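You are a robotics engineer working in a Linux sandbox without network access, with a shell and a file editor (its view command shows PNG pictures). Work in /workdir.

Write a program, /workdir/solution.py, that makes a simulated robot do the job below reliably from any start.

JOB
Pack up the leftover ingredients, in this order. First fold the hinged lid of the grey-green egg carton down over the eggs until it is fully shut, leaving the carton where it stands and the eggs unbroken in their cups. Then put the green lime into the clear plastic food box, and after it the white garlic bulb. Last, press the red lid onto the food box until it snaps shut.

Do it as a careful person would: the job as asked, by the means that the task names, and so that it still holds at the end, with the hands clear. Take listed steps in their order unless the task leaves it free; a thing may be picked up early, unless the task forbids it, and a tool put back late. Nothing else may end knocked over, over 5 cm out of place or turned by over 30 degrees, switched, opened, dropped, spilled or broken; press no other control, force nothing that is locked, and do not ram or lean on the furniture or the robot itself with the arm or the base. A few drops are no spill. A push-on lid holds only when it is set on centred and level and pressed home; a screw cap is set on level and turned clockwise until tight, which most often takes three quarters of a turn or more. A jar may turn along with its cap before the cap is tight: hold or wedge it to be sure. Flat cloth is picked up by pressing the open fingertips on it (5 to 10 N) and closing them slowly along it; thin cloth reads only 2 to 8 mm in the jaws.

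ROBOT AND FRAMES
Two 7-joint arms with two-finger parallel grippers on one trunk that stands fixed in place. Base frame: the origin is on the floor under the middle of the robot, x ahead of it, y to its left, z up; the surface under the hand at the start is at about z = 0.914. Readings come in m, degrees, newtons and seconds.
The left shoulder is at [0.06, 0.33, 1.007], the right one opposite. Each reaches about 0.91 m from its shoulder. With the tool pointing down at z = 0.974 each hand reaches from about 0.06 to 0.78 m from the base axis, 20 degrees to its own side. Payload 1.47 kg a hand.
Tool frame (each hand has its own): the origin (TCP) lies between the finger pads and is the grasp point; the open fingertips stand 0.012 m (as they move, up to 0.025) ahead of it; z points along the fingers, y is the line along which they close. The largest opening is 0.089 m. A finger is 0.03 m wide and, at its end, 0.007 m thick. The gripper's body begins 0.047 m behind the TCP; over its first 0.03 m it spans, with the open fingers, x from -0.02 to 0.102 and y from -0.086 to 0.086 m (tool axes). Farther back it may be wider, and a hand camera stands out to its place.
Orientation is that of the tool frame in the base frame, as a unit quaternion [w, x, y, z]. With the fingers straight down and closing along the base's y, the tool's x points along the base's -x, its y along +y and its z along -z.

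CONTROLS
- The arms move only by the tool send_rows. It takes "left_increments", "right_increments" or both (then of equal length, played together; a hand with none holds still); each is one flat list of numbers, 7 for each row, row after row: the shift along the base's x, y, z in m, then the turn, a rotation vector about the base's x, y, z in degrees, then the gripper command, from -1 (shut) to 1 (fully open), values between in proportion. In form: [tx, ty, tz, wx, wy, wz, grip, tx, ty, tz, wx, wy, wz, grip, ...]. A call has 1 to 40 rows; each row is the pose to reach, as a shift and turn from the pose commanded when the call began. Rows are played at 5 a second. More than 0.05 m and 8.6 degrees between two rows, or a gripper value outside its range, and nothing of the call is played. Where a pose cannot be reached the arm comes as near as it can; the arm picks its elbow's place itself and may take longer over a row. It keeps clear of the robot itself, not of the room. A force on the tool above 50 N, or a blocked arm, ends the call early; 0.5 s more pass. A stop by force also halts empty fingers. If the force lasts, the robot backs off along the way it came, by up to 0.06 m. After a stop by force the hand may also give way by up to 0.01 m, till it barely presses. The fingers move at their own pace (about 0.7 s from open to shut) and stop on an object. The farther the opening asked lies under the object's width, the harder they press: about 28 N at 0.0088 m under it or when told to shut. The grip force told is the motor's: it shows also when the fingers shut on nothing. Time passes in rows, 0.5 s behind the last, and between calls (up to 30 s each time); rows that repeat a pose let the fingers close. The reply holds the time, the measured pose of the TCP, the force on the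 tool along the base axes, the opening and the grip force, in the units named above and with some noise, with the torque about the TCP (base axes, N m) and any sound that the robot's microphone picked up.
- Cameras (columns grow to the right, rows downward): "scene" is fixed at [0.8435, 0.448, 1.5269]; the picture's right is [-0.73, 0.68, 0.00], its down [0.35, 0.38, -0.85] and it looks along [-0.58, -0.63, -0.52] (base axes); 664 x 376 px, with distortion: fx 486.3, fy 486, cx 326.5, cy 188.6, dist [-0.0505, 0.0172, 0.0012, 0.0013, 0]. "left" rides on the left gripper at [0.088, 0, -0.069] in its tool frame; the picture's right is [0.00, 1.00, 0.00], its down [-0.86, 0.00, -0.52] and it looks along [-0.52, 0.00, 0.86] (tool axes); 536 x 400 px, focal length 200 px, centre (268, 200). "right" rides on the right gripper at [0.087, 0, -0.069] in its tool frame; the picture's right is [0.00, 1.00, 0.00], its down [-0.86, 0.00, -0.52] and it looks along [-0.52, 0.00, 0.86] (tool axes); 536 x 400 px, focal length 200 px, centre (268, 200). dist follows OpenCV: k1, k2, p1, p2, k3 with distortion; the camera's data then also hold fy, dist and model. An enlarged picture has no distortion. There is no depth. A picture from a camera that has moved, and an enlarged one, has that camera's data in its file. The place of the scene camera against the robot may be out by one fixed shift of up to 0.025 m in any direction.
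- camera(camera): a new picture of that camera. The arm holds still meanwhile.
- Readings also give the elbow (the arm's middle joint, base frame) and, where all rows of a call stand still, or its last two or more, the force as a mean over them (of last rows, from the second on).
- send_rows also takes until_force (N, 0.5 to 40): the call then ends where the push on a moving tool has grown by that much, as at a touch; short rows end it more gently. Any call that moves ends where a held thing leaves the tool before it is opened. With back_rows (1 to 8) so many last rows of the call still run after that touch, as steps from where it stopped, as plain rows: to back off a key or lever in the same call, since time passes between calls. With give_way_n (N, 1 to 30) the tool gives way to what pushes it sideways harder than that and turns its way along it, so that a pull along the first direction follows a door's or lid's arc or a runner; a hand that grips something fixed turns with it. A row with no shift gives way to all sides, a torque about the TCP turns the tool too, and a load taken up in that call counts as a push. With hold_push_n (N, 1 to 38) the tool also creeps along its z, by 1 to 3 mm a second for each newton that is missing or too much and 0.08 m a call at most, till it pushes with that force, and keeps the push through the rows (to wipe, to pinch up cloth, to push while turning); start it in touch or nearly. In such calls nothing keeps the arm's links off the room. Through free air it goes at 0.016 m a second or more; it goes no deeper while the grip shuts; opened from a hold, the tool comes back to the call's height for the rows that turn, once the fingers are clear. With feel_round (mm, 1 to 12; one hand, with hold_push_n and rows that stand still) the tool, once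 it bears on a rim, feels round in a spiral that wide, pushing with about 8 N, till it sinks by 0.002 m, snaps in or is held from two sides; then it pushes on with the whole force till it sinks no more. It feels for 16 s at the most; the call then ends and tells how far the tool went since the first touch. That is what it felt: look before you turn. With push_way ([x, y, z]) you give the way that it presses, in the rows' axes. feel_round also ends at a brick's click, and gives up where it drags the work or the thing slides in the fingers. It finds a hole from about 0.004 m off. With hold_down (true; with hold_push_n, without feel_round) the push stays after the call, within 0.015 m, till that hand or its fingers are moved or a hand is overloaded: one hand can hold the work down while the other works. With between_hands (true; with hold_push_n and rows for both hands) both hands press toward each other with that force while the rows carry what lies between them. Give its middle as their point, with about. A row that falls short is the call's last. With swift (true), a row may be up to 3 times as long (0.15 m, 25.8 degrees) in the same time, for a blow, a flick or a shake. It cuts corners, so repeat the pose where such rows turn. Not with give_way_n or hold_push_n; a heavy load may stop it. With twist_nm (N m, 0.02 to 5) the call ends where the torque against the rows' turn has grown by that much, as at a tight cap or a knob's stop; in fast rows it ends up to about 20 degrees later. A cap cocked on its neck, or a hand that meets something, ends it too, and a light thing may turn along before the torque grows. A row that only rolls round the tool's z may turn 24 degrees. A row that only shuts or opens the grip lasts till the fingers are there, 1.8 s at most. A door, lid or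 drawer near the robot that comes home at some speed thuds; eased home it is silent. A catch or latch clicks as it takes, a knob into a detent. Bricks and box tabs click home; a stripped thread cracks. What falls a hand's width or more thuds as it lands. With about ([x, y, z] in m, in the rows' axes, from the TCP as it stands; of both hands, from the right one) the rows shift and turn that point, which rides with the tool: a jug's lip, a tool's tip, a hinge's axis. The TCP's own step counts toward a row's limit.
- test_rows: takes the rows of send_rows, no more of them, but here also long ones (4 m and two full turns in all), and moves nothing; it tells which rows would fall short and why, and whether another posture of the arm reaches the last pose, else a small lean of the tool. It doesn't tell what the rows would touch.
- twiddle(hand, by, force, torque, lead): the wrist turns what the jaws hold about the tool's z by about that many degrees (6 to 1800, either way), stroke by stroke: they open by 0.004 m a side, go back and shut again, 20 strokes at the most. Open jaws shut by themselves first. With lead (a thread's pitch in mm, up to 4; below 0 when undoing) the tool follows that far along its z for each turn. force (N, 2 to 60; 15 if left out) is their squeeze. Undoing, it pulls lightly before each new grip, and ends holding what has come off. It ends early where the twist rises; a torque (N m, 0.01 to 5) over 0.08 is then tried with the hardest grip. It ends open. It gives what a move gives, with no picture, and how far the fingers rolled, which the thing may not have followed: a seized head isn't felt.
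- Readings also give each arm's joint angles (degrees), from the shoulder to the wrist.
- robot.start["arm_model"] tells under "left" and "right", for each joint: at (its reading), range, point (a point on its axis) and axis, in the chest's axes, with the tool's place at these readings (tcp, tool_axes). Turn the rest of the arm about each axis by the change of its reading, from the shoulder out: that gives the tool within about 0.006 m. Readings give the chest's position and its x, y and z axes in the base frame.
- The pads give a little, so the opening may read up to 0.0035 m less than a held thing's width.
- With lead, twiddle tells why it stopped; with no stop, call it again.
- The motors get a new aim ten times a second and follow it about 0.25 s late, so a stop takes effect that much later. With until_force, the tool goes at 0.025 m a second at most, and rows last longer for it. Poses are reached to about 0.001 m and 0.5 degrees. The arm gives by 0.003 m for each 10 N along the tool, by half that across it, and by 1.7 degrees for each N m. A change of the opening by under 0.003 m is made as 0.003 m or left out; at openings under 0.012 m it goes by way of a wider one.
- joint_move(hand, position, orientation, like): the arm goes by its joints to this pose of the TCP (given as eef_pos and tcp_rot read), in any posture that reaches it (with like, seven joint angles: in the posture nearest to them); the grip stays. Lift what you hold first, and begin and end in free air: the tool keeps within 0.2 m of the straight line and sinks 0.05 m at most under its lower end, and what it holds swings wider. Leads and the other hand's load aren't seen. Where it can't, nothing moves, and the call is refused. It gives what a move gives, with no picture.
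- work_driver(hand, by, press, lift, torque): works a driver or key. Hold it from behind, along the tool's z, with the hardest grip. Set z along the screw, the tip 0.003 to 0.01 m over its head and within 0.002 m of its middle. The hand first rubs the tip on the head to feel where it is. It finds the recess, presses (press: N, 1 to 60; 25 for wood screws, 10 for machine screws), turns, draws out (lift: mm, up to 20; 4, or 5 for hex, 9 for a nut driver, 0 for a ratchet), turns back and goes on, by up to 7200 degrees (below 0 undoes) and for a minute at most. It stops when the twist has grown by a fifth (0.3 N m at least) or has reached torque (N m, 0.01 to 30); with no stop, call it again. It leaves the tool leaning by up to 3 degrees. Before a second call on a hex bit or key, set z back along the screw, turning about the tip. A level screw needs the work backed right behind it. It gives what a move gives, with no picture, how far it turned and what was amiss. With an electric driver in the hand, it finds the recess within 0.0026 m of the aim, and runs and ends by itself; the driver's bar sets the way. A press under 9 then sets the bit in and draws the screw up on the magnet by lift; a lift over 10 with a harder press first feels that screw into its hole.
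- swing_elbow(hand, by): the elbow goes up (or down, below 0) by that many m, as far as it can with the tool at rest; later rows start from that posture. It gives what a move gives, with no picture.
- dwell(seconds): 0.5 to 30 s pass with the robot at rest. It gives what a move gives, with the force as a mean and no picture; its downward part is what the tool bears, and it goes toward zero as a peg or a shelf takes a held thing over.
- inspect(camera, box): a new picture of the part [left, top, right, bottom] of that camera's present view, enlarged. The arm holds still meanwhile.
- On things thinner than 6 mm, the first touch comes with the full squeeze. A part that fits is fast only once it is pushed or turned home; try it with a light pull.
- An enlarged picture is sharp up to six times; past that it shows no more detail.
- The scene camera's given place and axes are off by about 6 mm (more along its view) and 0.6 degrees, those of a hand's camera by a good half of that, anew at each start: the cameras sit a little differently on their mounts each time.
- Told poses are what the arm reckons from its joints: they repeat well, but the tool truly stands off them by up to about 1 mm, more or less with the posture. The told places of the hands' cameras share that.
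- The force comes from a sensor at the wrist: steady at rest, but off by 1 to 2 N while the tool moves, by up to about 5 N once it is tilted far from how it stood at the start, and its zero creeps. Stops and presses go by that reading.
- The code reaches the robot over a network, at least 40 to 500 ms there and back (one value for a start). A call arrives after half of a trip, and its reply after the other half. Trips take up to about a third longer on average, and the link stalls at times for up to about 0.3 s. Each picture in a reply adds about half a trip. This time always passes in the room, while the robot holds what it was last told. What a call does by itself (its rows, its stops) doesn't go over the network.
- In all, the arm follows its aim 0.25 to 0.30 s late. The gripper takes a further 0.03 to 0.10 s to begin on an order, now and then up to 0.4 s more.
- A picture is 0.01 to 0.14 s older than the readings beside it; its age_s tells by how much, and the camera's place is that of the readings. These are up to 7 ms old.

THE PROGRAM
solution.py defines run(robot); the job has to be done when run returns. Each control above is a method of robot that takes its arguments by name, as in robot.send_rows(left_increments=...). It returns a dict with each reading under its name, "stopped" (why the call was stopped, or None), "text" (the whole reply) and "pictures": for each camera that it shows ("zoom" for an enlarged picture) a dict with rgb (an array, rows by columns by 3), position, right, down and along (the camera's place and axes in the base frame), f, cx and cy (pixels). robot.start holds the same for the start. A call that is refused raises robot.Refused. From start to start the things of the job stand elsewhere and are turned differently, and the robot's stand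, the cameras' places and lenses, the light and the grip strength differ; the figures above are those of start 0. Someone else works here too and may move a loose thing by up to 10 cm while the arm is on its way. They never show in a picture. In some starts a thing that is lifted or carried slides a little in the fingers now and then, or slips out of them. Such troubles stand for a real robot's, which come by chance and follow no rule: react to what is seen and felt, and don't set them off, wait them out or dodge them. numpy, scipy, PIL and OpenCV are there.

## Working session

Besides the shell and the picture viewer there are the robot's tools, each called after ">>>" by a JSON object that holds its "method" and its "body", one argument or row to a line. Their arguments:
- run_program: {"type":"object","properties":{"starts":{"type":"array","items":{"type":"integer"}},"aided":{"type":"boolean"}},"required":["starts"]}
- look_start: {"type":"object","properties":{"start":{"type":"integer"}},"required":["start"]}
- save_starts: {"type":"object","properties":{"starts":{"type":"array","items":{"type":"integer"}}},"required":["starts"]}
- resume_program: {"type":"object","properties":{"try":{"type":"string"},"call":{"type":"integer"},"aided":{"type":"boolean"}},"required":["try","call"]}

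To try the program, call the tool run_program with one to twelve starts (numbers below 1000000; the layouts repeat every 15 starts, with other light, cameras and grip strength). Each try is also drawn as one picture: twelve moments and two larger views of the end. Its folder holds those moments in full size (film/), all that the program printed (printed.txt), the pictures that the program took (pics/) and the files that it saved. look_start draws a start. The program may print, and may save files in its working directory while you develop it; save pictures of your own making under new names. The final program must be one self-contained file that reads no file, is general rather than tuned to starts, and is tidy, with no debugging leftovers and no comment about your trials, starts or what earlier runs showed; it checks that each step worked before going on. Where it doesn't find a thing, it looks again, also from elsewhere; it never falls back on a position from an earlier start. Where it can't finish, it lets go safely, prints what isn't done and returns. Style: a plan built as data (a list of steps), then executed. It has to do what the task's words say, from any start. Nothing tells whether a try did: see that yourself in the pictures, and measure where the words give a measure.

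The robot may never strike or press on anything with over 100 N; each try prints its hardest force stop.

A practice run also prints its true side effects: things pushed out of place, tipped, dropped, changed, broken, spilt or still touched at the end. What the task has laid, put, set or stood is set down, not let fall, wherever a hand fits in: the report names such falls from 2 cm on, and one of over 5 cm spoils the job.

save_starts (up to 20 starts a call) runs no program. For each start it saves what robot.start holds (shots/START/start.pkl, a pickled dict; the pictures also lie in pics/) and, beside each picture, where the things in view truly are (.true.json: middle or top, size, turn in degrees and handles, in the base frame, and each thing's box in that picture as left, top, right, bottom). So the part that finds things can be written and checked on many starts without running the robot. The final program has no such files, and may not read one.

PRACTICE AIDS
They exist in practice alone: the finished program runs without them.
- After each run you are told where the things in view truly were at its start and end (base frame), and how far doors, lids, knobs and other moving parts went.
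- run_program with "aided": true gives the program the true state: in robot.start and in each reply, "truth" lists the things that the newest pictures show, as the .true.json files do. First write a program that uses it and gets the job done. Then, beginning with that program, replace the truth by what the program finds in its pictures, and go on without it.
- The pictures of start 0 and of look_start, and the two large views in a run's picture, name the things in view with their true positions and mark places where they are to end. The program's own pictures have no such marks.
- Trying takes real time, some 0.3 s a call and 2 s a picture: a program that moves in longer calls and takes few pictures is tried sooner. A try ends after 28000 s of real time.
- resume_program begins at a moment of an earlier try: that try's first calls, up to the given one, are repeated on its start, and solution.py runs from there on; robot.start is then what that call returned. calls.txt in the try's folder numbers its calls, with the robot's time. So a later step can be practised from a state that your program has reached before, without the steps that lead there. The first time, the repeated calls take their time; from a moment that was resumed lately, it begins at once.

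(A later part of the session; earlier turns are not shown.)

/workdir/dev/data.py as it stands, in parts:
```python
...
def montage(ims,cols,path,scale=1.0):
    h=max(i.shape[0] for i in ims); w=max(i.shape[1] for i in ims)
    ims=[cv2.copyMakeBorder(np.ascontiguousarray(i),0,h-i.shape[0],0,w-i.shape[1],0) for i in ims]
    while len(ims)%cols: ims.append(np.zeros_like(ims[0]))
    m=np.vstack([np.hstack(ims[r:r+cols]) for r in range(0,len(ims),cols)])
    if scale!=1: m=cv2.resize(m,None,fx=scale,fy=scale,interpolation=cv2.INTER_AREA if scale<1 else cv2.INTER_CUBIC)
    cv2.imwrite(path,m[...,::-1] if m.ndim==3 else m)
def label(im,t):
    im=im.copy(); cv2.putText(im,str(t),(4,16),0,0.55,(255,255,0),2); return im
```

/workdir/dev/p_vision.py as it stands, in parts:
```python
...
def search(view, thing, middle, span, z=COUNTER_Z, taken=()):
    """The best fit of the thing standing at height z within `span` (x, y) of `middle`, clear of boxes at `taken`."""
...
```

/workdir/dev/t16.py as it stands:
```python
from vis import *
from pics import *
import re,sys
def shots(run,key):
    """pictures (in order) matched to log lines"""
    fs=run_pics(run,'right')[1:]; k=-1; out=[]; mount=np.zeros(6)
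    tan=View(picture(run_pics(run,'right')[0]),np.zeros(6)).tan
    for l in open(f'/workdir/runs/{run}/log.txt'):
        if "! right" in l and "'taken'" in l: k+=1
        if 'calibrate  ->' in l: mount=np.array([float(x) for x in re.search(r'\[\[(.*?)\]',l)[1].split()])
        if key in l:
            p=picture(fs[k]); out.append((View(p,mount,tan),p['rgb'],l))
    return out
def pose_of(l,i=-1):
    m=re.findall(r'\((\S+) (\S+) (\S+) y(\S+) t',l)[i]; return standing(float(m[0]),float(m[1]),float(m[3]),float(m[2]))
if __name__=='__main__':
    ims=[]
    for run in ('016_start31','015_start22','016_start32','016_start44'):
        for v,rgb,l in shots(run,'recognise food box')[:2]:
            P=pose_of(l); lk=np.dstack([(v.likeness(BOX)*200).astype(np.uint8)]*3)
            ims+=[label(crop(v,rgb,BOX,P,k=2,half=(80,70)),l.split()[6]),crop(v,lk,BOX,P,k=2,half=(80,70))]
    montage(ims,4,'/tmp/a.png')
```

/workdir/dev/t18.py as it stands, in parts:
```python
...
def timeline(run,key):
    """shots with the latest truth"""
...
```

>>> {"method": "run_program", "body": {
  "starts": [60,61,62,63,65,66,68,69,70,72,73,74],
  "aided": true
}}

```text
start 60: the program ran to its end; ended at 520 s after 263 calls; force stops 0; side effects: none; picture: runs/022_start60/film.png
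truly, at the start (base frame, m): egg box lid middle [0.493, 0.13, 1.007], turned to 75.0 degrees (shut 0.0, open 150.0); lime middle [0.513, -0.328, 0.937], turned 107.0 degrees; food box middle [0.541, -0.059, 0.944], turned -68.0 degrees; garlic bulb middle [0.594, -0.337, 0.94], turned 65.0 degrees; egg middle [0.405, 0.13, 0.947], turned 180.0 degrees; egg middle [0.455, 0.13, 0.947], turned 180.0 degrees; egg middle [0.405, 0.181, 0.947], turned 180.0 degrees; egg middle [0.455, 0.181, 0.947], turned 180.0 degrees; egg box middle [0.43, 0.13, 0.931], turned -90.0 degrees; lid middle [0.32, -0.09, 0.922], turned -90.0 degrees
truly, at the end (base frame, m): egg box lid middle [0.43, 0.13, 0.973], turned to -0.0 degrees (shut 0.0, open 150.0); lime middle [0.558, -0.085, 0.942], turned -165.0 degrees; food box middle [0.546, -0.053, 0.944], turned -71.0 degrees; garlic bulb middle [0.536, -0.021, 0.944], turned 87.0 degrees; lid middle [0.592, -0.231, 0.926], turned -93.0 degrees; burner cap middle [0.82, -0.248, 0.929], turned -90.0 degrees; egg box middle [0.43, 0.13, 0.931], turned -90.0 degrees; wok side grate middle [0.958, -0.247, 0.927], turned -90.0 degrees
truly, parts that move: egg box lid turns from 0 (shut) to 150 (open) degrees: 75 at the start, -0 to 75 on the way, -0 at the end
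press the red lid onto the food box: the right hand did not get through: the held thing left the tool
press the red lid onto the food box: the lid leaned on the box
press the red lid onto the food box: the lid leaned on the box
press the red lid onto the food box: the lid leaned on the box
press the red lid onto the food box: the lid did not slip over the rim
press the red lid onto the food box: the lid did not slip over the rim
press the red lid onto the food box: the lid does not sit level on the box
press the red lid onto the food box: the lid did not slip over the rim
press the red lid onto the food box: the lid did not slip over the rim
press the red lid onto the food box: the right hand did not get through: stopped in row 9 (right hand): the held thing left the tool; the commanded pose is now the measured one
press the red lid onto the food box: the lid's rim is not in the jaws
press the red lid onto the food box: the lid's rim is not in the jaws
Not done: press the red lid onto the food box

start 61: the program ran to its end; ended at 438 s after 244 calls; force stops 0; side effects: none; picture: runs/022_start61/film.png
truly, at the start (base frame, m): egg box lid middle [0.593, 0.18, 1.007], turned to 75.0 degrees (shut 0.0, open 150.0); lime middle [0.588, -0.416, 0.937], turned -10.0 degrees; food box middle [0.701, -0.092, 0.944], turned 94.0 degrees; garlic bulb middle [0.583, -0.057, 0.94], turned -141.0 degrees; lid middle [0.462, -0.1, 0.922], turned -90.0 degrees; egg middle [0.505, 0.18, 0.947], turned 180.0 degrees; egg middle [0.505, 0.231, 0.947], turned 180.0 degrees; egg box middle [0.53, 0.18, 0.931], turned -90.0 degrees; egg middle [0.555, 0.18, 0.947], turned 180.0 degrees; egg middle [0.555, 0.231, 0.947], turned 180.0 degrees
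truly, at the end (base frame, m): egg box lid middle [0.53, 0.18, 0.973], turned to -0.0 degrees (shut 0.0, open 150.0); food box middle [0.704, -0.09, 0.944], turned 90.0 degrees; lid middle [0.704, -0.09, 0.973], turned -90.0 degrees; egg box middle [0.53, 0.18, 0.931], turned -90.0 degrees; oval serving platter middle [0.982, 0.114, 0.996], turned -97.0 degrees; big wooden board middle [1.007, 0.099, 0.96], turned -90.0 degrees; wok side grate middle [1.058, -0.197, 0.927], turned -90.0 degrees
truly, parts that move: egg box lid turns from 0 (shut) to 150 (open) degrees: 75 at the start, -0 to 75 on the way, -0 at the end
press the red lid onto the food box: the right hand did not get through: the held thing left the tool
press the red lid onto the food box: the lid's rim is not in the jaws
press the red lid onto the food box: the lid leaned on the box
press the red lid onto the food box: the lid did not slip over the rim
press the red lid onto the food box: the lid did not slip over the rim
press the red lid onto the food box: the right hand did not get through: stopped in row 16 (right hand): the held thing left the tool; the commanded pose is now the measured one
press the red lid onto the food box: the lid has slid in the jaws
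press the red lid onto the food box: the lid did not slip over the rim
All done.

start 62: the program ran to its end; ended at 290 s after 153 calls; force stops 0; side effects: none; picture: runs/022_start62/film.png
truly, at the start (base frame, m): egg box lid middle [0.543, 0.18, 1.007], turned to 75.0 degrees (shut 0.0, open 150.0); lime middle [0.476, -0.021, 0.937], turned -4.0 degrees; food box middle [0.61, -0.132, 0.944], turned 8.0 degrees; garlic bulb middle [0.48, -0.306, 0.94], turned -16.0 degrees; lid middle [0.37, -0.068, 0.922], turned -90.0 degrees; egg middle [0.455, 0.18, 0.947], turned 180.0 degrees; egg middle [0.455, 0.231, 0.947], turned 180.0 degrees; egg middle [0.505, 0.18, 0.947], turned 180.0 degrees; egg box middle [0.48, 0.18, 0.931], turned -90.0 degrees; egg middle [0.505, 0.231, 0.947], turned 180.0 degrees
truly, at the end (base frame, m): egg box lid middle [0.48, 0.18, 0.973], turned to -0.0 degrees (shut 0.0, open 150.0); lime middle [0.569, -0.158, 0.941], turned 118.0 degrees; food box middle [0.607, -0.157, 0.944], turned 11.0 degrees; garlic bulb middle [0.64, -0.15, 0.944], turned 80.0 degrees; lid middle [0.607, -0.157, 0.973], turned -169.0 degrees; burner cap middle [0.87, -0.198, 0.929], turned -90.0 degrees; egg box middle [0.48, 0.18, 0.931], turned -90.0 degrees; wok side grate middle [1.008, -0.197, 0.927], turned -90.0 degrees
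truly, parts that move: egg box lid turns from 0 (shut) to 150 (open) degrees: 75 at the start, -0 to 75 on the way, -0 at the end
press the red lid onto the food box: the right hand did not get through: the held thing left the tool
press the red lid onto the food box: the lid leaned on the box
press the red lid onto the food box: the lid did not slip over the rim
All done.

start 63: the program ran to its end; ended at 361 s after 200 calls; force stops 0; side effects: none; picture: runs/022_start63/film.png
truly, at the start (base frame, m): egg box lid middle [0.593, 0.13, 1.007], turned to 75.0 degrees (shut 0.0, open 150.0); lime middle [0.635, -0.381, 0.937], turned -85.0 degrees; food box middle [0.629, -0.1, 0.944], turned -177.0 degrees; garlic bulb middle [0.667, -0.485, 0.94], turned -143.0 degrees; egg middle [0.505, 0.13, 0.947], turned 180.0 degrees; egg middle [0.505, 0.18, 0.947], turned 180.0 degrees; egg middle [0.555, 0.13, 0.947], turned 180.0 degrees; egg box middle [0.53, 0.13, 0.931], turned -90.0 degrees; lid middle [0.42, -0.092, 0.922], turned -90.0 degrees; egg middle [0.555, 0.18, 0.947], turned 180.0 degrees
truly, at the end (base frame, m): egg box lid middle [0.53, 0.13, 0.973], turned to -0.0 degrees (shut 0.0, open 150.0); food box middle [0.629, -0.087, 0.944], turned -176.0 degrees; lid middle [0.629, -0.087, 0.973], turned -176.0 degrees; egg box middle [0.53, 0.13, 0.931], turned -90.0 degrees; burner cap middle [0.92, -0.248, 0.929], turned -90.0 degrees; oval serving platter middle [0.982, 0.064, 0.996], turned -97.0 degrees; big wooden board middle [1.008, 0.049, 0.96], turned -90.0 degrees
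truly, parts that move: egg box lid turns from 0 (shut) to 150 (open) degrees: 75 at the start, -0 to 75 on the way, -0 at the end
press the red lid onto the food box: the right hand did not get through: the held thing left the tool
press the red lid onto the food box: the lid's rim is not in the jaws
press the red lid onto the food box: the lid's rim is not in the jaws
press the red lid onto the food box: the lid's rim is not in the jaws
press the red lid onto the food box: the lid's rim is not in the jaws
press the red lid onto the food box: the lid's rim is not in the jaws
press the red lid onto the food box: the lid's rim is not in the jaws
press the red lid onto the food box: the lid has slid in the jaws
All done.

start 65: the program ran to its end; ended at 210 s after 112 calls; force stops 0; side effects: none; picture: runs/022_start65/film.png
truly, at the start (base frame, m): egg box lid middle [0.543, 0.18, 1.007], turned to 75.0 degrees (shut 0.0, open 150.0); lime middle [0.579, -0.311, 0.937], turned -87.0 degrees; food box middle [0.61, -0.065, 0.944], turned -84.0 degrees; garlic bulb middle [0.398, -0.222, 0.94], turned 97.0 degrees; lid middle [0.37, -0.064, 0.922], turned -90.0 degrees; egg middle [0.455, 0.18, 0.947], turned 180.0 degrees; egg middle [0.455, 0.23, 0.947], turned 180.0 degrees; egg middle [0.505, 0.18, 0.947], turned 180.0 degrees; egg box middle [0.48, 0.18, 0.931], turned -90.0 degrees; egg middle [0.505, 0.23, 0.947], turned 180.0 degrees
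truly, at the end (base frame, m): egg box lid middle [0.48, 0.18, 0.973], turned to -0.0 degrees (shut 0.0, open 150.0); food box middle [0.613, -0.067, 0.944], turned -84.0 degrees; lid middle [0.613, -0.067, 0.973], turned -84.0 degrees; egg box middle [0.48, 0.18, 0.931], turned -90.0 degrees; big wooden board middle [0.958, 0.099, 0.96], turned -90.0 degrees
truly, parts that move: egg box lid turns from 0 (shut) to 150 (open) degrees: 75 at the start, -0 to 75 on the way, -0 at the end
press the red lid onto the food box: the right hand did not get through: the held thing left the tool
All done.

start 66: the program ran to its end; ended at 347 s after 206 calls; force stops 0; side effects: none; picture: runs/022_start66/film.png
truly, at the start (base frame, m): egg box lid middle [0.593, 0.13, 1.007], turned to 75.0 degrees (shut 0.0, open 150.0); lime middle [0.538, -0.449, 0.937], turned -105.0 degrees; food box middle [0.61, -0.205, 0.944], turned -133.0 degrees; garlic bulb middle [0.714, -0.377, 0.94], turned 63.0 degrees; lid middle [0.42, -0.185, 0.922], turned -90.0 degrees; egg middle [0.505, 0.18, 0.947], turned 180.0 degrees; egg middle [0.555, 0.18, 0.947], turned 180.0 degrees
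truly, at the end (base frame, m): egg box lid middle [0.53, 0.13, 0.973], turned to -0.0 degrees (shut 0.0, open 150.0); lime middle [0.578, -0.238, 0.941], turned 147.0 degrees; food box middle [0.609, -0.203, 0.944], turned -132.0 degrees; garlic bulb middle [0.631, -0.179, 0.944], turned 24.0 degrees; lid middle [0.692, -0.272, 0.943], turned 72.0 degrees; burner cap middle [0.92, -0.248, 0.929], turned -90.0 degrees; wok side grate middle [1.057, -0.247, 0.927], turned -90.0 degrees; small jug middle [1.024, -0.55, 0.951], turned -128.0 degrees
truly, parts that move: egg box lid turns from 0 (shut) to 150 (open) degrees: 75 at the start, -0 to 75 on the way, -0 at the end
press the red lid onto the food box: the right hand did not get through: the held thing left the tool
press the red lid onto the food box: the lid's rim is not in the jaws
press the red lid onto the food box: the lid's rim is not in the jaws
press the red lid onto the food box: the lid's rim is not in the jaws
press the red lid onto the food box: the lid's rim is not in the jaws
press the red lid onto the food box: the lid's rim is not in the jaws
press the red lid onto the food box: the lid's rim is not in the jaws
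press the red lid onto the food box: the lid's rim is not in the jaws
press the red lid onto the food box: the lid's rim is not in the jaws
press the red lid onto the food box: the lid's rim is not in the jaws
press the red lid onto the food box: the lid's rim is not in the jaws
press the red lid onto the food box: the lid's rim is not in the jaws
Not done: press the red lid onto the food box

start 68: the program ran to its end; ended at 226 s after 134 calls; force stops 0; side effects: none; picture: runs/022_start68/film.png
truly, at the start (base frame, m): egg box lid middle [0.543, 0.23, 1.007], turned to 75.0 degrees (shut 0.0, open 150.0); lime middle [0.665, -0.019, 0.937], turned 66.0 degrees; food box middle [0.523, 0.036, 0.944], turned 82.0 degrees; garlic bulb middle [0.51, -0.151, 0.94], turned -15.0 degrees; egg middle [0.455, 0.23, 0.947], turned 180.0 degrees; egg middle [0.455, 0.281, 0.947], turned 180.0 degrees; lid middle [0.37, 0.0, 0.922], turned -90.0 degrees; egg middle [0.505, 0.23, 0.947], turned 180.0 degrees; egg box middle [0.48, 0.23, 0.931], turned -90.0 degrees; egg middle [0.505, 0.281, 0.947], turned 180.0 degrees
truly, at the end (base frame, m): egg box lid middle [0.48, 0.23, 0.973], turned to -0.0 degrees (shut 0.0, open 150.0); food box middle [0.525, 0.034, 0.944], turned 81.0 degrees; lid middle [0.525, 0.034, 0.973], turned -99.0 degrees; egg box middle [0.48, 0.23, 0.931], turned -90.0 degrees
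truly, parts that move: egg box lid turns from 0 (shut) to 150 (open) degrees: 75 at the start, -0 to 75 on the way, -0 at the end
press the red lid onto the food box: the right hand did not get through: the held thing left the tool
press the red lid onto the food box: the food box has been moved
All done.

start 69: the program ran to its end; ended at 373 s after 215 calls; force stops 0; side effects: none; picture: runs/022_start69/film.png
truly, at the start (base frame, m): egg box lid middle [0.493, 0.13, 1.007], turned to 75.0 degrees (shut 0.0, open 150.0); lime middle [0.489, -0.462, 0.937], turned -105.0 degrees; food box middle [0.388, -0.051, 0.944], turned 1.0 degrees; garlic bulb middle [0.497, -0.146, 0.94], turned -84.0 degrees; egg middle [0.405, 0.13, 0.947], turned 180.0 degrees; egg middle [0.405, 0.18, 0.947], turned 180.0 degrees; egg middle [0.455, 0.13, 0.947], turned 180.0 degrees; egg middle [0.455, 0.18, 0.947], turned 180.0 degrees; egg box middle [0.43, 0.13, 0.931], turned -90.0 degrees; lid middle [0.239, -0.15, 0.922], turned -90.0 degrees
truly, at the end (base frame, m): egg box lid middle [0.43, 0.13, 0.973], turned to -0.0 degrees (shut 0.0, open 150.0); lime middle [0.343, -0.052, 0.941], turned -79.0 degrees; food box middle [0.387, -0.058, 0.944], turned -6.0 degrees; garlic bulb middle [0.42, -0.061, 0.944], turned -24.0 degrees; lid middle [0.519, 0.004, 0.939], turned -180.0 degrees; egg box middle [0.43, 0.13, 0.931], turned -90.0 degrees; oval serving platter middle [0.882, 0.064, 0.996], turned -97.0 degrees; big wooden board middle [0.908, 0.049, 0.96], turned -90.0 degrees; centre grate middle [0.958, 0.05, 0.927], turned -90.0 degrees
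truly, parts that move: egg box lid turns from 0 (shut) to 150 (open) degrees: 75 at the start, -0 to 75 on the way, -0 at the end
press the red lid onto the food box: the right hand did not get through: the held thing left the tool
press the red lid onto the food box: the lid leaned on the box
press the red lid onto the food box: the lid's rim is not in the jaws
press the red lid onto the food box: the lid's rim is not in the jaws
press the red lid onto the food box: the lid's rim is not in the jaws
press the red lid onto the food box: the lid's rim is not in the jaws
press the red lid onto the food box: the lid's rim is not in the jaws
press the red lid onto the food box: the lid's rim is not in the jaws
press the red lid onto the food box: the lid's rim is not in the jaws
press the red lid onto the food box: the lid's rim is not in the jaws
press the red lid onto the food box: the lid's rim is not in the jaws
press the red lid onto the food box: the lid's rim is not in the jaws
Not done: press the red lid onto the food box

start 70: the program ran to its end; ended at 242 s after 124 calls; force stops 0; side effects: none; picture: runs/022_start70/film.png
truly, at the start (base frame, m): egg box lid middle [0.543, 0.23, 1.007], turned to 75.0 degrees (shut 0.0, open 150.0); lime middle [0.45, -0.232, 0.937], turned 35.0 degrees; food box middle [0.6, -0.102, 0.944], turned 168.0 degrees; garlic bulb middle [0.658, -0.304, 0.94], turned -35.0 degrees; lid middle [0.315, -0.05, 0.922], turned -90.0 degrees; egg middle [0.455, 0.23, 0.947], turned 180.0 degrees; egg middle [0.505, 0.23, 0.947], turned 180.0 degrees; egg middle [0.455, 0.28, 0.947], turned 180.0 degrees; egg box middle [0.48, 0.23, 0.931], turned -90.0 degrees; egg middle [0.505, 0.28, 0.947], turned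 180.0 degrees
truly, at the end (base frame, m): egg box lid middle [0.48, 0.23, 0.973], turned to -0.0 degrees (shut 0.0, open 150.0); lid middle [0.578, -0.117, 0.973], turned 172.0 degrees; burner cap middle [0.87, -0.148, 0.929], turned -90.0 degrees; egg box middle [0.48, 0.23, 0.931], turned -90.0 degrees
truly, parts that move: egg box lid turns from 0 (shut) to 150 (open) degrees: 75 at the start, -0 to 75 on the way, -0 at the end
press the red lid onto the food box: the right hand did not get through: the held thing left the tool
press the red lid onto the food box: the lid leaned on the box
All done.

start 72: the program ran to its end; ended at 315 s after 199 calls; force stops 0; side effects: none; picture: runs/022_start72/film.png
truly, at the start (base frame, m): egg box lid middle [0.593, 0.18, 1.007], turned to 75.0 degrees (shut 0.0, open 150.0); lime middle [0.659, -0.251, 0.937], turned -20.0 degrees; food box middle [0.594, -0.068, 0.944], turned -19.0 degrees; garlic bulb middle [0.683, -0.39, 0.94], turned 25.0 degrees; egg middle [0.505, 0.18, 0.947], turned 180.0 degrees; lid middle [0.42, -0.225, 0.922], turned -90.0 degrees; egg middle [0.505, 0.23, 0.947], turned 180.0 degrees; egg middle [0.555, 0.18, 0.947], turned 180.0 degrees; egg box middle [0.53, 0.18, 0.931], turned -90.0 degrees; egg middle [0.555, 0.23, 0.947], turned 180.0 degrees
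truly, at the end (base frame, m): 
truly, parts that move: egg box lid turns from 0 (shut) to 150 (open) degrees: 75 at the start, -0 to 75 on the way, -0 at the end
press the red lid onto the food box: the right hand did not get through: the held thing left the tool
press the red lid onto the food box: the lid's rim is not in the jaws
press the red lid onto the food box: the lid's rim is not in the jaws
press the red lid onto the food box: the lid's rim is not in the jaws
press the red lid onto the food box: the lid's rim is not in the jaws
press the red lid onto the food box: the lid's rim is not in the jaws
press the red lid onto the food box: the lid's rim is not in the jaws
press the red lid onto the food box: the lid's rim is not in the jaws
press the red lid onto the food box: the lid's rim is not in the jaws
press the red lid onto the food box: the lid's rim is not in the jaws
press the red lid onto the food box: the lid's rim is not in the jaws
press the red lid onto the food box: the lid's rim is not in the jaws
Not done: press the red lid onto the food box

start 73: the program ran to its end; ended at 409 s after 203 calls; force stops 0; side effects: none; picture: runs/022_start73/film.png
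truly, at the start (base frame, m): egg box lid middle [0.543, 0.13, 1.007], turned to 75.0 degrees (shut 0.0, open 150.0); lime middle [0.608, -0.281, 0.937], turned 97.0 degrees; food box middle [0.527, -0.141, 0.944], turned -114.0 degrees; garlic bulb middle [0.63, -0.455, 0.94], turned 118.0 degrees; egg middle [0.455, 0.13, 0.947], turned 180.0 degrees; egg middle [0.455, 0.181, 0.947], turned 180.0 degrees; egg middle [0.505, 0.13, 0.947], turned 180.0 degrees; egg box middle [0.48, 0.13, 0.931], turned -90.0 degrees; egg middle [0.505, 0.181, 0.947], turned 180.0 degrees; lid middle [0.37, -0.293, 0.922], turned -90.0 degrees
truly, at the end (base frame, m): egg box lid middle [0.48, 0.13, 0.973], turned to -0.0 degrees (shut 0.0, open 150.0); lime middle [0.505, -0.182, 0.941], turned -16.0 degrees; food box middle [0.525, -0.143, 0.944], turned -115.0 degrees; garlic bulb middle [0.538, -0.116, 0.944], turned 102.0 degrees; lid middle [0.414, -0.068, 0.922], turned -120.0 degrees; egg box middle [0.48, 0.13, 0.931], turned -90.0 degrees
truly, parts that move: egg box lid turns from 0 (shut) to 150 (open) degrees: 75 at the start, -0 to 75 on the way, -0 at the end
press the red lid onto the food box: the right hand did not get through: the held thing left the tool
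press the red lid onto the food box: the lid's rim is not in the jaws
press the red lid onto the food box: the lid's rim is not in the jaws
press the red lid onto the food box: the lid's rim is not in the jaws
press the red lid onto the food box: the lid's rim is not in the jaws
press the red lid onto the food box: the lid's rim is not in the jaws
press the red lid onto the food box: the lid's rim is not in the jaws
press the red lid onto the food box: the lid's rim is not in the jaws
press the red lid onto the food box: the lid's rim is not in the jaws
press the red lid onto the food box: the lid's rim is not in the jaws
press the red lid onto the food box: the lid's rim is not in the jaws
press the red lid onto the food box: the lid's rim is not in the jaws
Not done: press the red lid onto the food box

start 74: the program ran to its end; ended at 244 s after 116 calls; force stops 0; side effects: none; picture: runs/022_start74/film.png
truly, at the start (base frame, m): egg box lid middle [0.543, 0.13, 1.007], turned to 75.0 degrees (shut 0.0, open 150.0); lime middle [0.457, -0.408, 0.937], turned -89.0 degrees; food box middle [0.621, -0.287, 0.944], turned -69.0 degrees; garlic bulb middle [0.551, -0.469, 0.94], turned -121.0 degrees; lid middle [0.37, -0.315, 0.922], turned -90.0 degrees; egg middle [0.455, 0.18, 0.947], turned 180.0 degrees; egg middle [0.505, 0.18, 0.947], turned 180.0 degrees; egg middle [0.455, 0.13, 0.947], turned 180.0 degrees; egg middle [0.505, 0.13, 0.947], turned 180.0 degrees; egg box middle [0.48, 0.13, 0.931], turned -90.0 degrees
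truly, at the end (base frame, m): egg box lid middle [0.48, 0.13, 0.973], turned to -0.0 degrees (shut 0.0, open 150.0); food box middle [0.624, -0.286, 0.944], turned -68.0 degrees; lid middle [0.624, -0.286, 0.973], turned 112.0 degrees; burner cap middle [0.87, -0.248, 0.929], turned -90.0 degrees; egg box middle [0.48, 0.13, 0.931], turned -90.0 degrees; wok side grate middle [1.007, -0.247, 0.927], turned -90.0 degrees
truly, parts that move: egg box lid turns from 0 (shut) to 150 (open) degrees: 75 at the start, -0 to 75 on the way, -0 at the end
press the red lid onto the food box: the right hand did not get through: the held thing left the tool
All done.
```

```bash
cd /workdir; for s in 60 63 66 69 72 73; do echo == $s; cut -c1-150 runs/022_start$s/log.txt | awk '/DROP lid/{f=1} f' | grep -E "truth lid|recognise red|set_jaws 0.000|PRINT|DROP" | head -14; done; cd dev; python3 - <<'E'
from t18 import *
ims=[]
for s in (60,63,66,69,72,73):
    S=timeline(f'022_start{s}','recognise red')
    for x in (S[4],S[-1]):
        v,rgb,l,T,prev=x; im=rgb.copy()
        if 'None' not in l:
            m=re.search(r'-> (\S+)',l)
        ims.append(label(im[20:280,100:436],'%d %s'%(s,l.split('->')[1][:5])))
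montage(ims,4,'/tmp/a.png')
E
```

```text
== 60
 75   154 DROP lid 2 0.99 (0.4947 -0.0339 1.0374 y-67.5 t19.9)
 76   156 PRINT press the red lid onto the food box: the right hand did not get through: the held thing left the tool
 79   161       truth lid [0.572, 0.035, 0.952] 135.0 40
 79   161 recognise red lid -> 0.47 (0.5686 0.0314 0.9483 y135.6 t38.8)
 82   165 recognise red lid -> 0.99 (0.5688 0.0331 0.9449 y135.6 t39.8)
 85   180 PRINT press the red lid onto the food box: the lid leaned on the box
 88   184       truth lid [0.61, -0.105, 0.959] 91.0 57
 88   184 recognise red lid -> 0.72 (0.5942 -0.1042 0.9417 y91.9 t22.1)
 91   188 recognise red lid -> 0.94 (0.6041 -0.1041 0.9537 y91.2 t55.5)
 94   199 PRINT press the red lid onto the food box: the lid leaned on the box
 97   204       truth lid [0.61, -0.164, 0.96] 85.0 54
 97   204 recognise red lid -> 0.87 (0.6041 -0.1621 0.9541 y85.2 t53.6)
100   207 recognise red lid -> 0.88 (0.6036 -0.1616 0.9530 y85.5 t52.0)
103   223 PRINT press the red lid onto the food box: the lid leaned on the box
== 63
 75   145 DROP lid 2 0.99 (0.6528 -0.1595 1.0373 y3.7 t19.9)
 76   147 PRINT press the red lid onto the food box: the right hand did not get through: the held thing left the tool
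 79   152       truth lid [0.653, -0.111, 0.981] -174.0 10
 79   152 recognise red lid -> 0.66 (0.6523 -0.1098 0.9722 y6.4 t9.8)
 82   154 recognise red lid -> 0.99 (0.6526 -0.1100 0.9712 y6.5 t9.4)
 87   165 set_jaws 0.000 gap 0.0000 at (0.6174 -0.0768 1.0144 y6.3 t9.2) -> None
 87   165 PRINT press the red lid onto the food box: the lid's rim is not in the jaws
 91   170       truth lid [0.652, -0.11, 0.981] -177.0 10
 91   170 recognise red lid -> 0.88 (0.6520 -0.1076 0.9729 y3.8 t8.9)
 94   173 recognise red lid -> 0.99 (0.6517 -0.1089 0.9722 y-176.1 t9.9)
 99   184 set_jaws 0.000 gap 0.0000 at (0.6182 -0.0745 1.0161 y4.1 t9.9) -> None
 99   184 PRINT press the red lid onto the food box: the lid's rim is not in the jaws
102   189       truth lid [0.653, -0.11, 0.981] -176.0 10
102   189 recognise red lid -> 0.88 (0.6530 -0.1071 0.9725 y3.9 t8.9)
== 66
 76   137 DROP lid 2 0.99 (0.6024 -0.1842 1.0378 y47.0 t19.9)
 77   139 PRINT press the red lid onto the food box: the right hand did not get through: the held thing left the tool
 80   143       truth lid [0.69, -0.273, 0.942] 72.0 155
 80   143 recognise red lid -> 0.28 (0.6929 -0.2713 1.0121 y77.7 t58.8)
 83   150 recognise red lid -> 0.50 (0.7240 -0.2885 0.9132 y59.4 t15.2)
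 85   155 recognise red lid -> 0.64 (0.6991 -0.2775 0.9470 y69.4 t26.1)
 88   157 recognise red lid -> 0.70 (0.6953 -0.2741 0.9446 y72.4 t28.0)
 93   166 set_jaws 0.000 gap 0.0000 at (0.7040 -0.3155 0.9937 y72.3 t28.1) -> None
 93   166 PRINT press the red lid onto the food box: the lid's rim is not in the jaws
 96   172 recognise red lid -> 0.75 (0.6939 -0.2757 0.9360 y71.4 t22.9)
 99   174 recognise red lid -> 0.69 (0.6959 -0.2762 0.9454 y70.0 t26.5)
104   184 set_jaws 0.000 gap 0.0000 at (0.7036 -0.3217 0.9914 y69.9 t26.8) -> None
104   184 PRINT press the red lid onto the food box: the lid's rim is not in the jaws
107   189       truth lid [0.689, -0.272, 0.942] 72.0 156
== 69
 75   138 DROP lid 2 0.99 (0.3607 -0.0734 1.0387 y1.1 t20.0)
 76   139 PRINT press the red lid onto the food box: the right hand did not get through: the held thing left the tool
 79   143       truth lid [0.354, 0.04, 0.959] 170.0 125
 79   143 recognise red lid -> 0.35 (0.3576 0.0431 0.9546 y-13.3 t35.0)
 82   147 recognise red lid -> 0.56 (0.3552 0.0429 0.9192 y169.7 t31.8)
 85   150 recognise red lid -> 0.39 (0.3525 0.0324 0.9571 y170.9 t34.2)
 87   153 recognise red lid -> 0.00 None
 89   159 recognise red lid -> 0.49 (0.3080 0.1317 0.8791 y-173.2 t18.0)
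 91   165 recognise red lid -> 0.32 (0.4180 0.0096 0.9430 y120.3 t15.9)
 94   169 recognise red lid -> 0.84 (0.3561 0.0433 0.9526 y170.1 t53.2)
 96   172 recognise red lid -> 0.44 (0.3515 0.0377 0.9586 y-9.0 t41.4)
 98   174 recognise red lid -> 0.47 (0.3537 0.0396 0.9608 y170.2 t44.6)
100   175 recognise red lid -> 0.50 (0.3564 0.0446 0.9571 y171.9 t53.3)
103   189 PRINT press the red lid onto the food box: the lid leaned on the box
== 72
 75   133 DROP lid 2 0.99 (0.5729 -0.0659 1.0378 y-19.0 t20.1)
 76   134 PRINT press the red lid onto the food box: the right hand did not get through: the held thing left the tool
 79   138 recognise red lid -> 0.37 (0.6400 0.0427 0.9392 y-176.7 t29.7)
 82   141 recognise red lid -> 0.89 (0.6439 0.0417 0.9140 y2.8 t0.0)
 84   144 recognise red lid -> 0.89 (0.6422 0.0426 0.9195 y2.6 t7.5)
 89   152 set_jaws 0.000 gap 0.0000 at (0.6439 -0.0059 0.9631 y2.6 t7.4) -> None
 89   152 PRINT press the red lid onto the food box: the lid's rim is not in the jaws
 92   158 recognise red lid -> 0.87 (0.6441 0.0426 0.9140 y2.4 t0.0)
 95   160 recognise red lid -> 0.90 (0.6420 0.0428 0.9196 y2.6 t7.7)
100   169 set_jaws 0.000 gap 0.0000 at (0.6431 -0.0059 0.9634 y2.4 t7.9) -> None
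100   169 PRINT press the red lid onto the food box: the lid's rim is not in the jaws
103   174 recognise red lid -> 0.84 (0.6443 0.0424 0.9140 y2.4 t0.0)
106   177 recognise red lid -> 0.90 (0.6426 0.0426 0.9192 y2.7 t7.6)
111   185 set_jaws 0.000 gap 0.0000 at (0.6435 -0.0052 0.9630 y2.7 t7.9) -> None
== 73
 75   156 DROP lid 2 0.99 (0.5540 -0.1338 1.0374 y65.5 t20.1)
 76   157 PRINT press the red lid onto the food box: the right hand did not get through: the held thing left the tool
 79   162       truth lid [0.414, -0.068, 0.922] -120.0 180
 79   162 recognise red lid -> 0.29 (0.4470 -0.0208 0.8611 y149.8 t54.2)
 82   169 recognise red lid -> 0.98 (0.4124 -0.0668 0.9164 y59.7 t10.4)
 84   175 recognise red lid -> 0.90 (0.4128 -0.0684 0.9199 y59.6 t7.1)
 89   187 set_jaws 0.000 gap 0.0000 at (0.4453 -0.0872 0.9600 y59.5 t7.1) -> None
 89   187 PRINT press the red lid onto the food box: the lid's rim is not in the jaws
 92   193 recognise red lid -> 0.90 (0.4135 -0.0684 0.9206 y59.8 t6.2)
 95   196 recognise red lid -> 0.91 (0.4129 -0.0682 0.9200 y59.6 t7.1)
100   208 set_jaws 0.000 gap 0.0000 at (0.4449 -0.0874 0.9606 y59.4 t7.2) -> None
100   208 PRINT press the red lid onto the food box: the lid's rim is not in the jaws
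103   215 recognise red lid -> 0.90 (0.4118 -0.0662 0.9140 y59.7 t0.0)
106   218 recognise red lid -> 0.90 (0.4129 -0.0681 0.9198 y59.7 t7.1)
```

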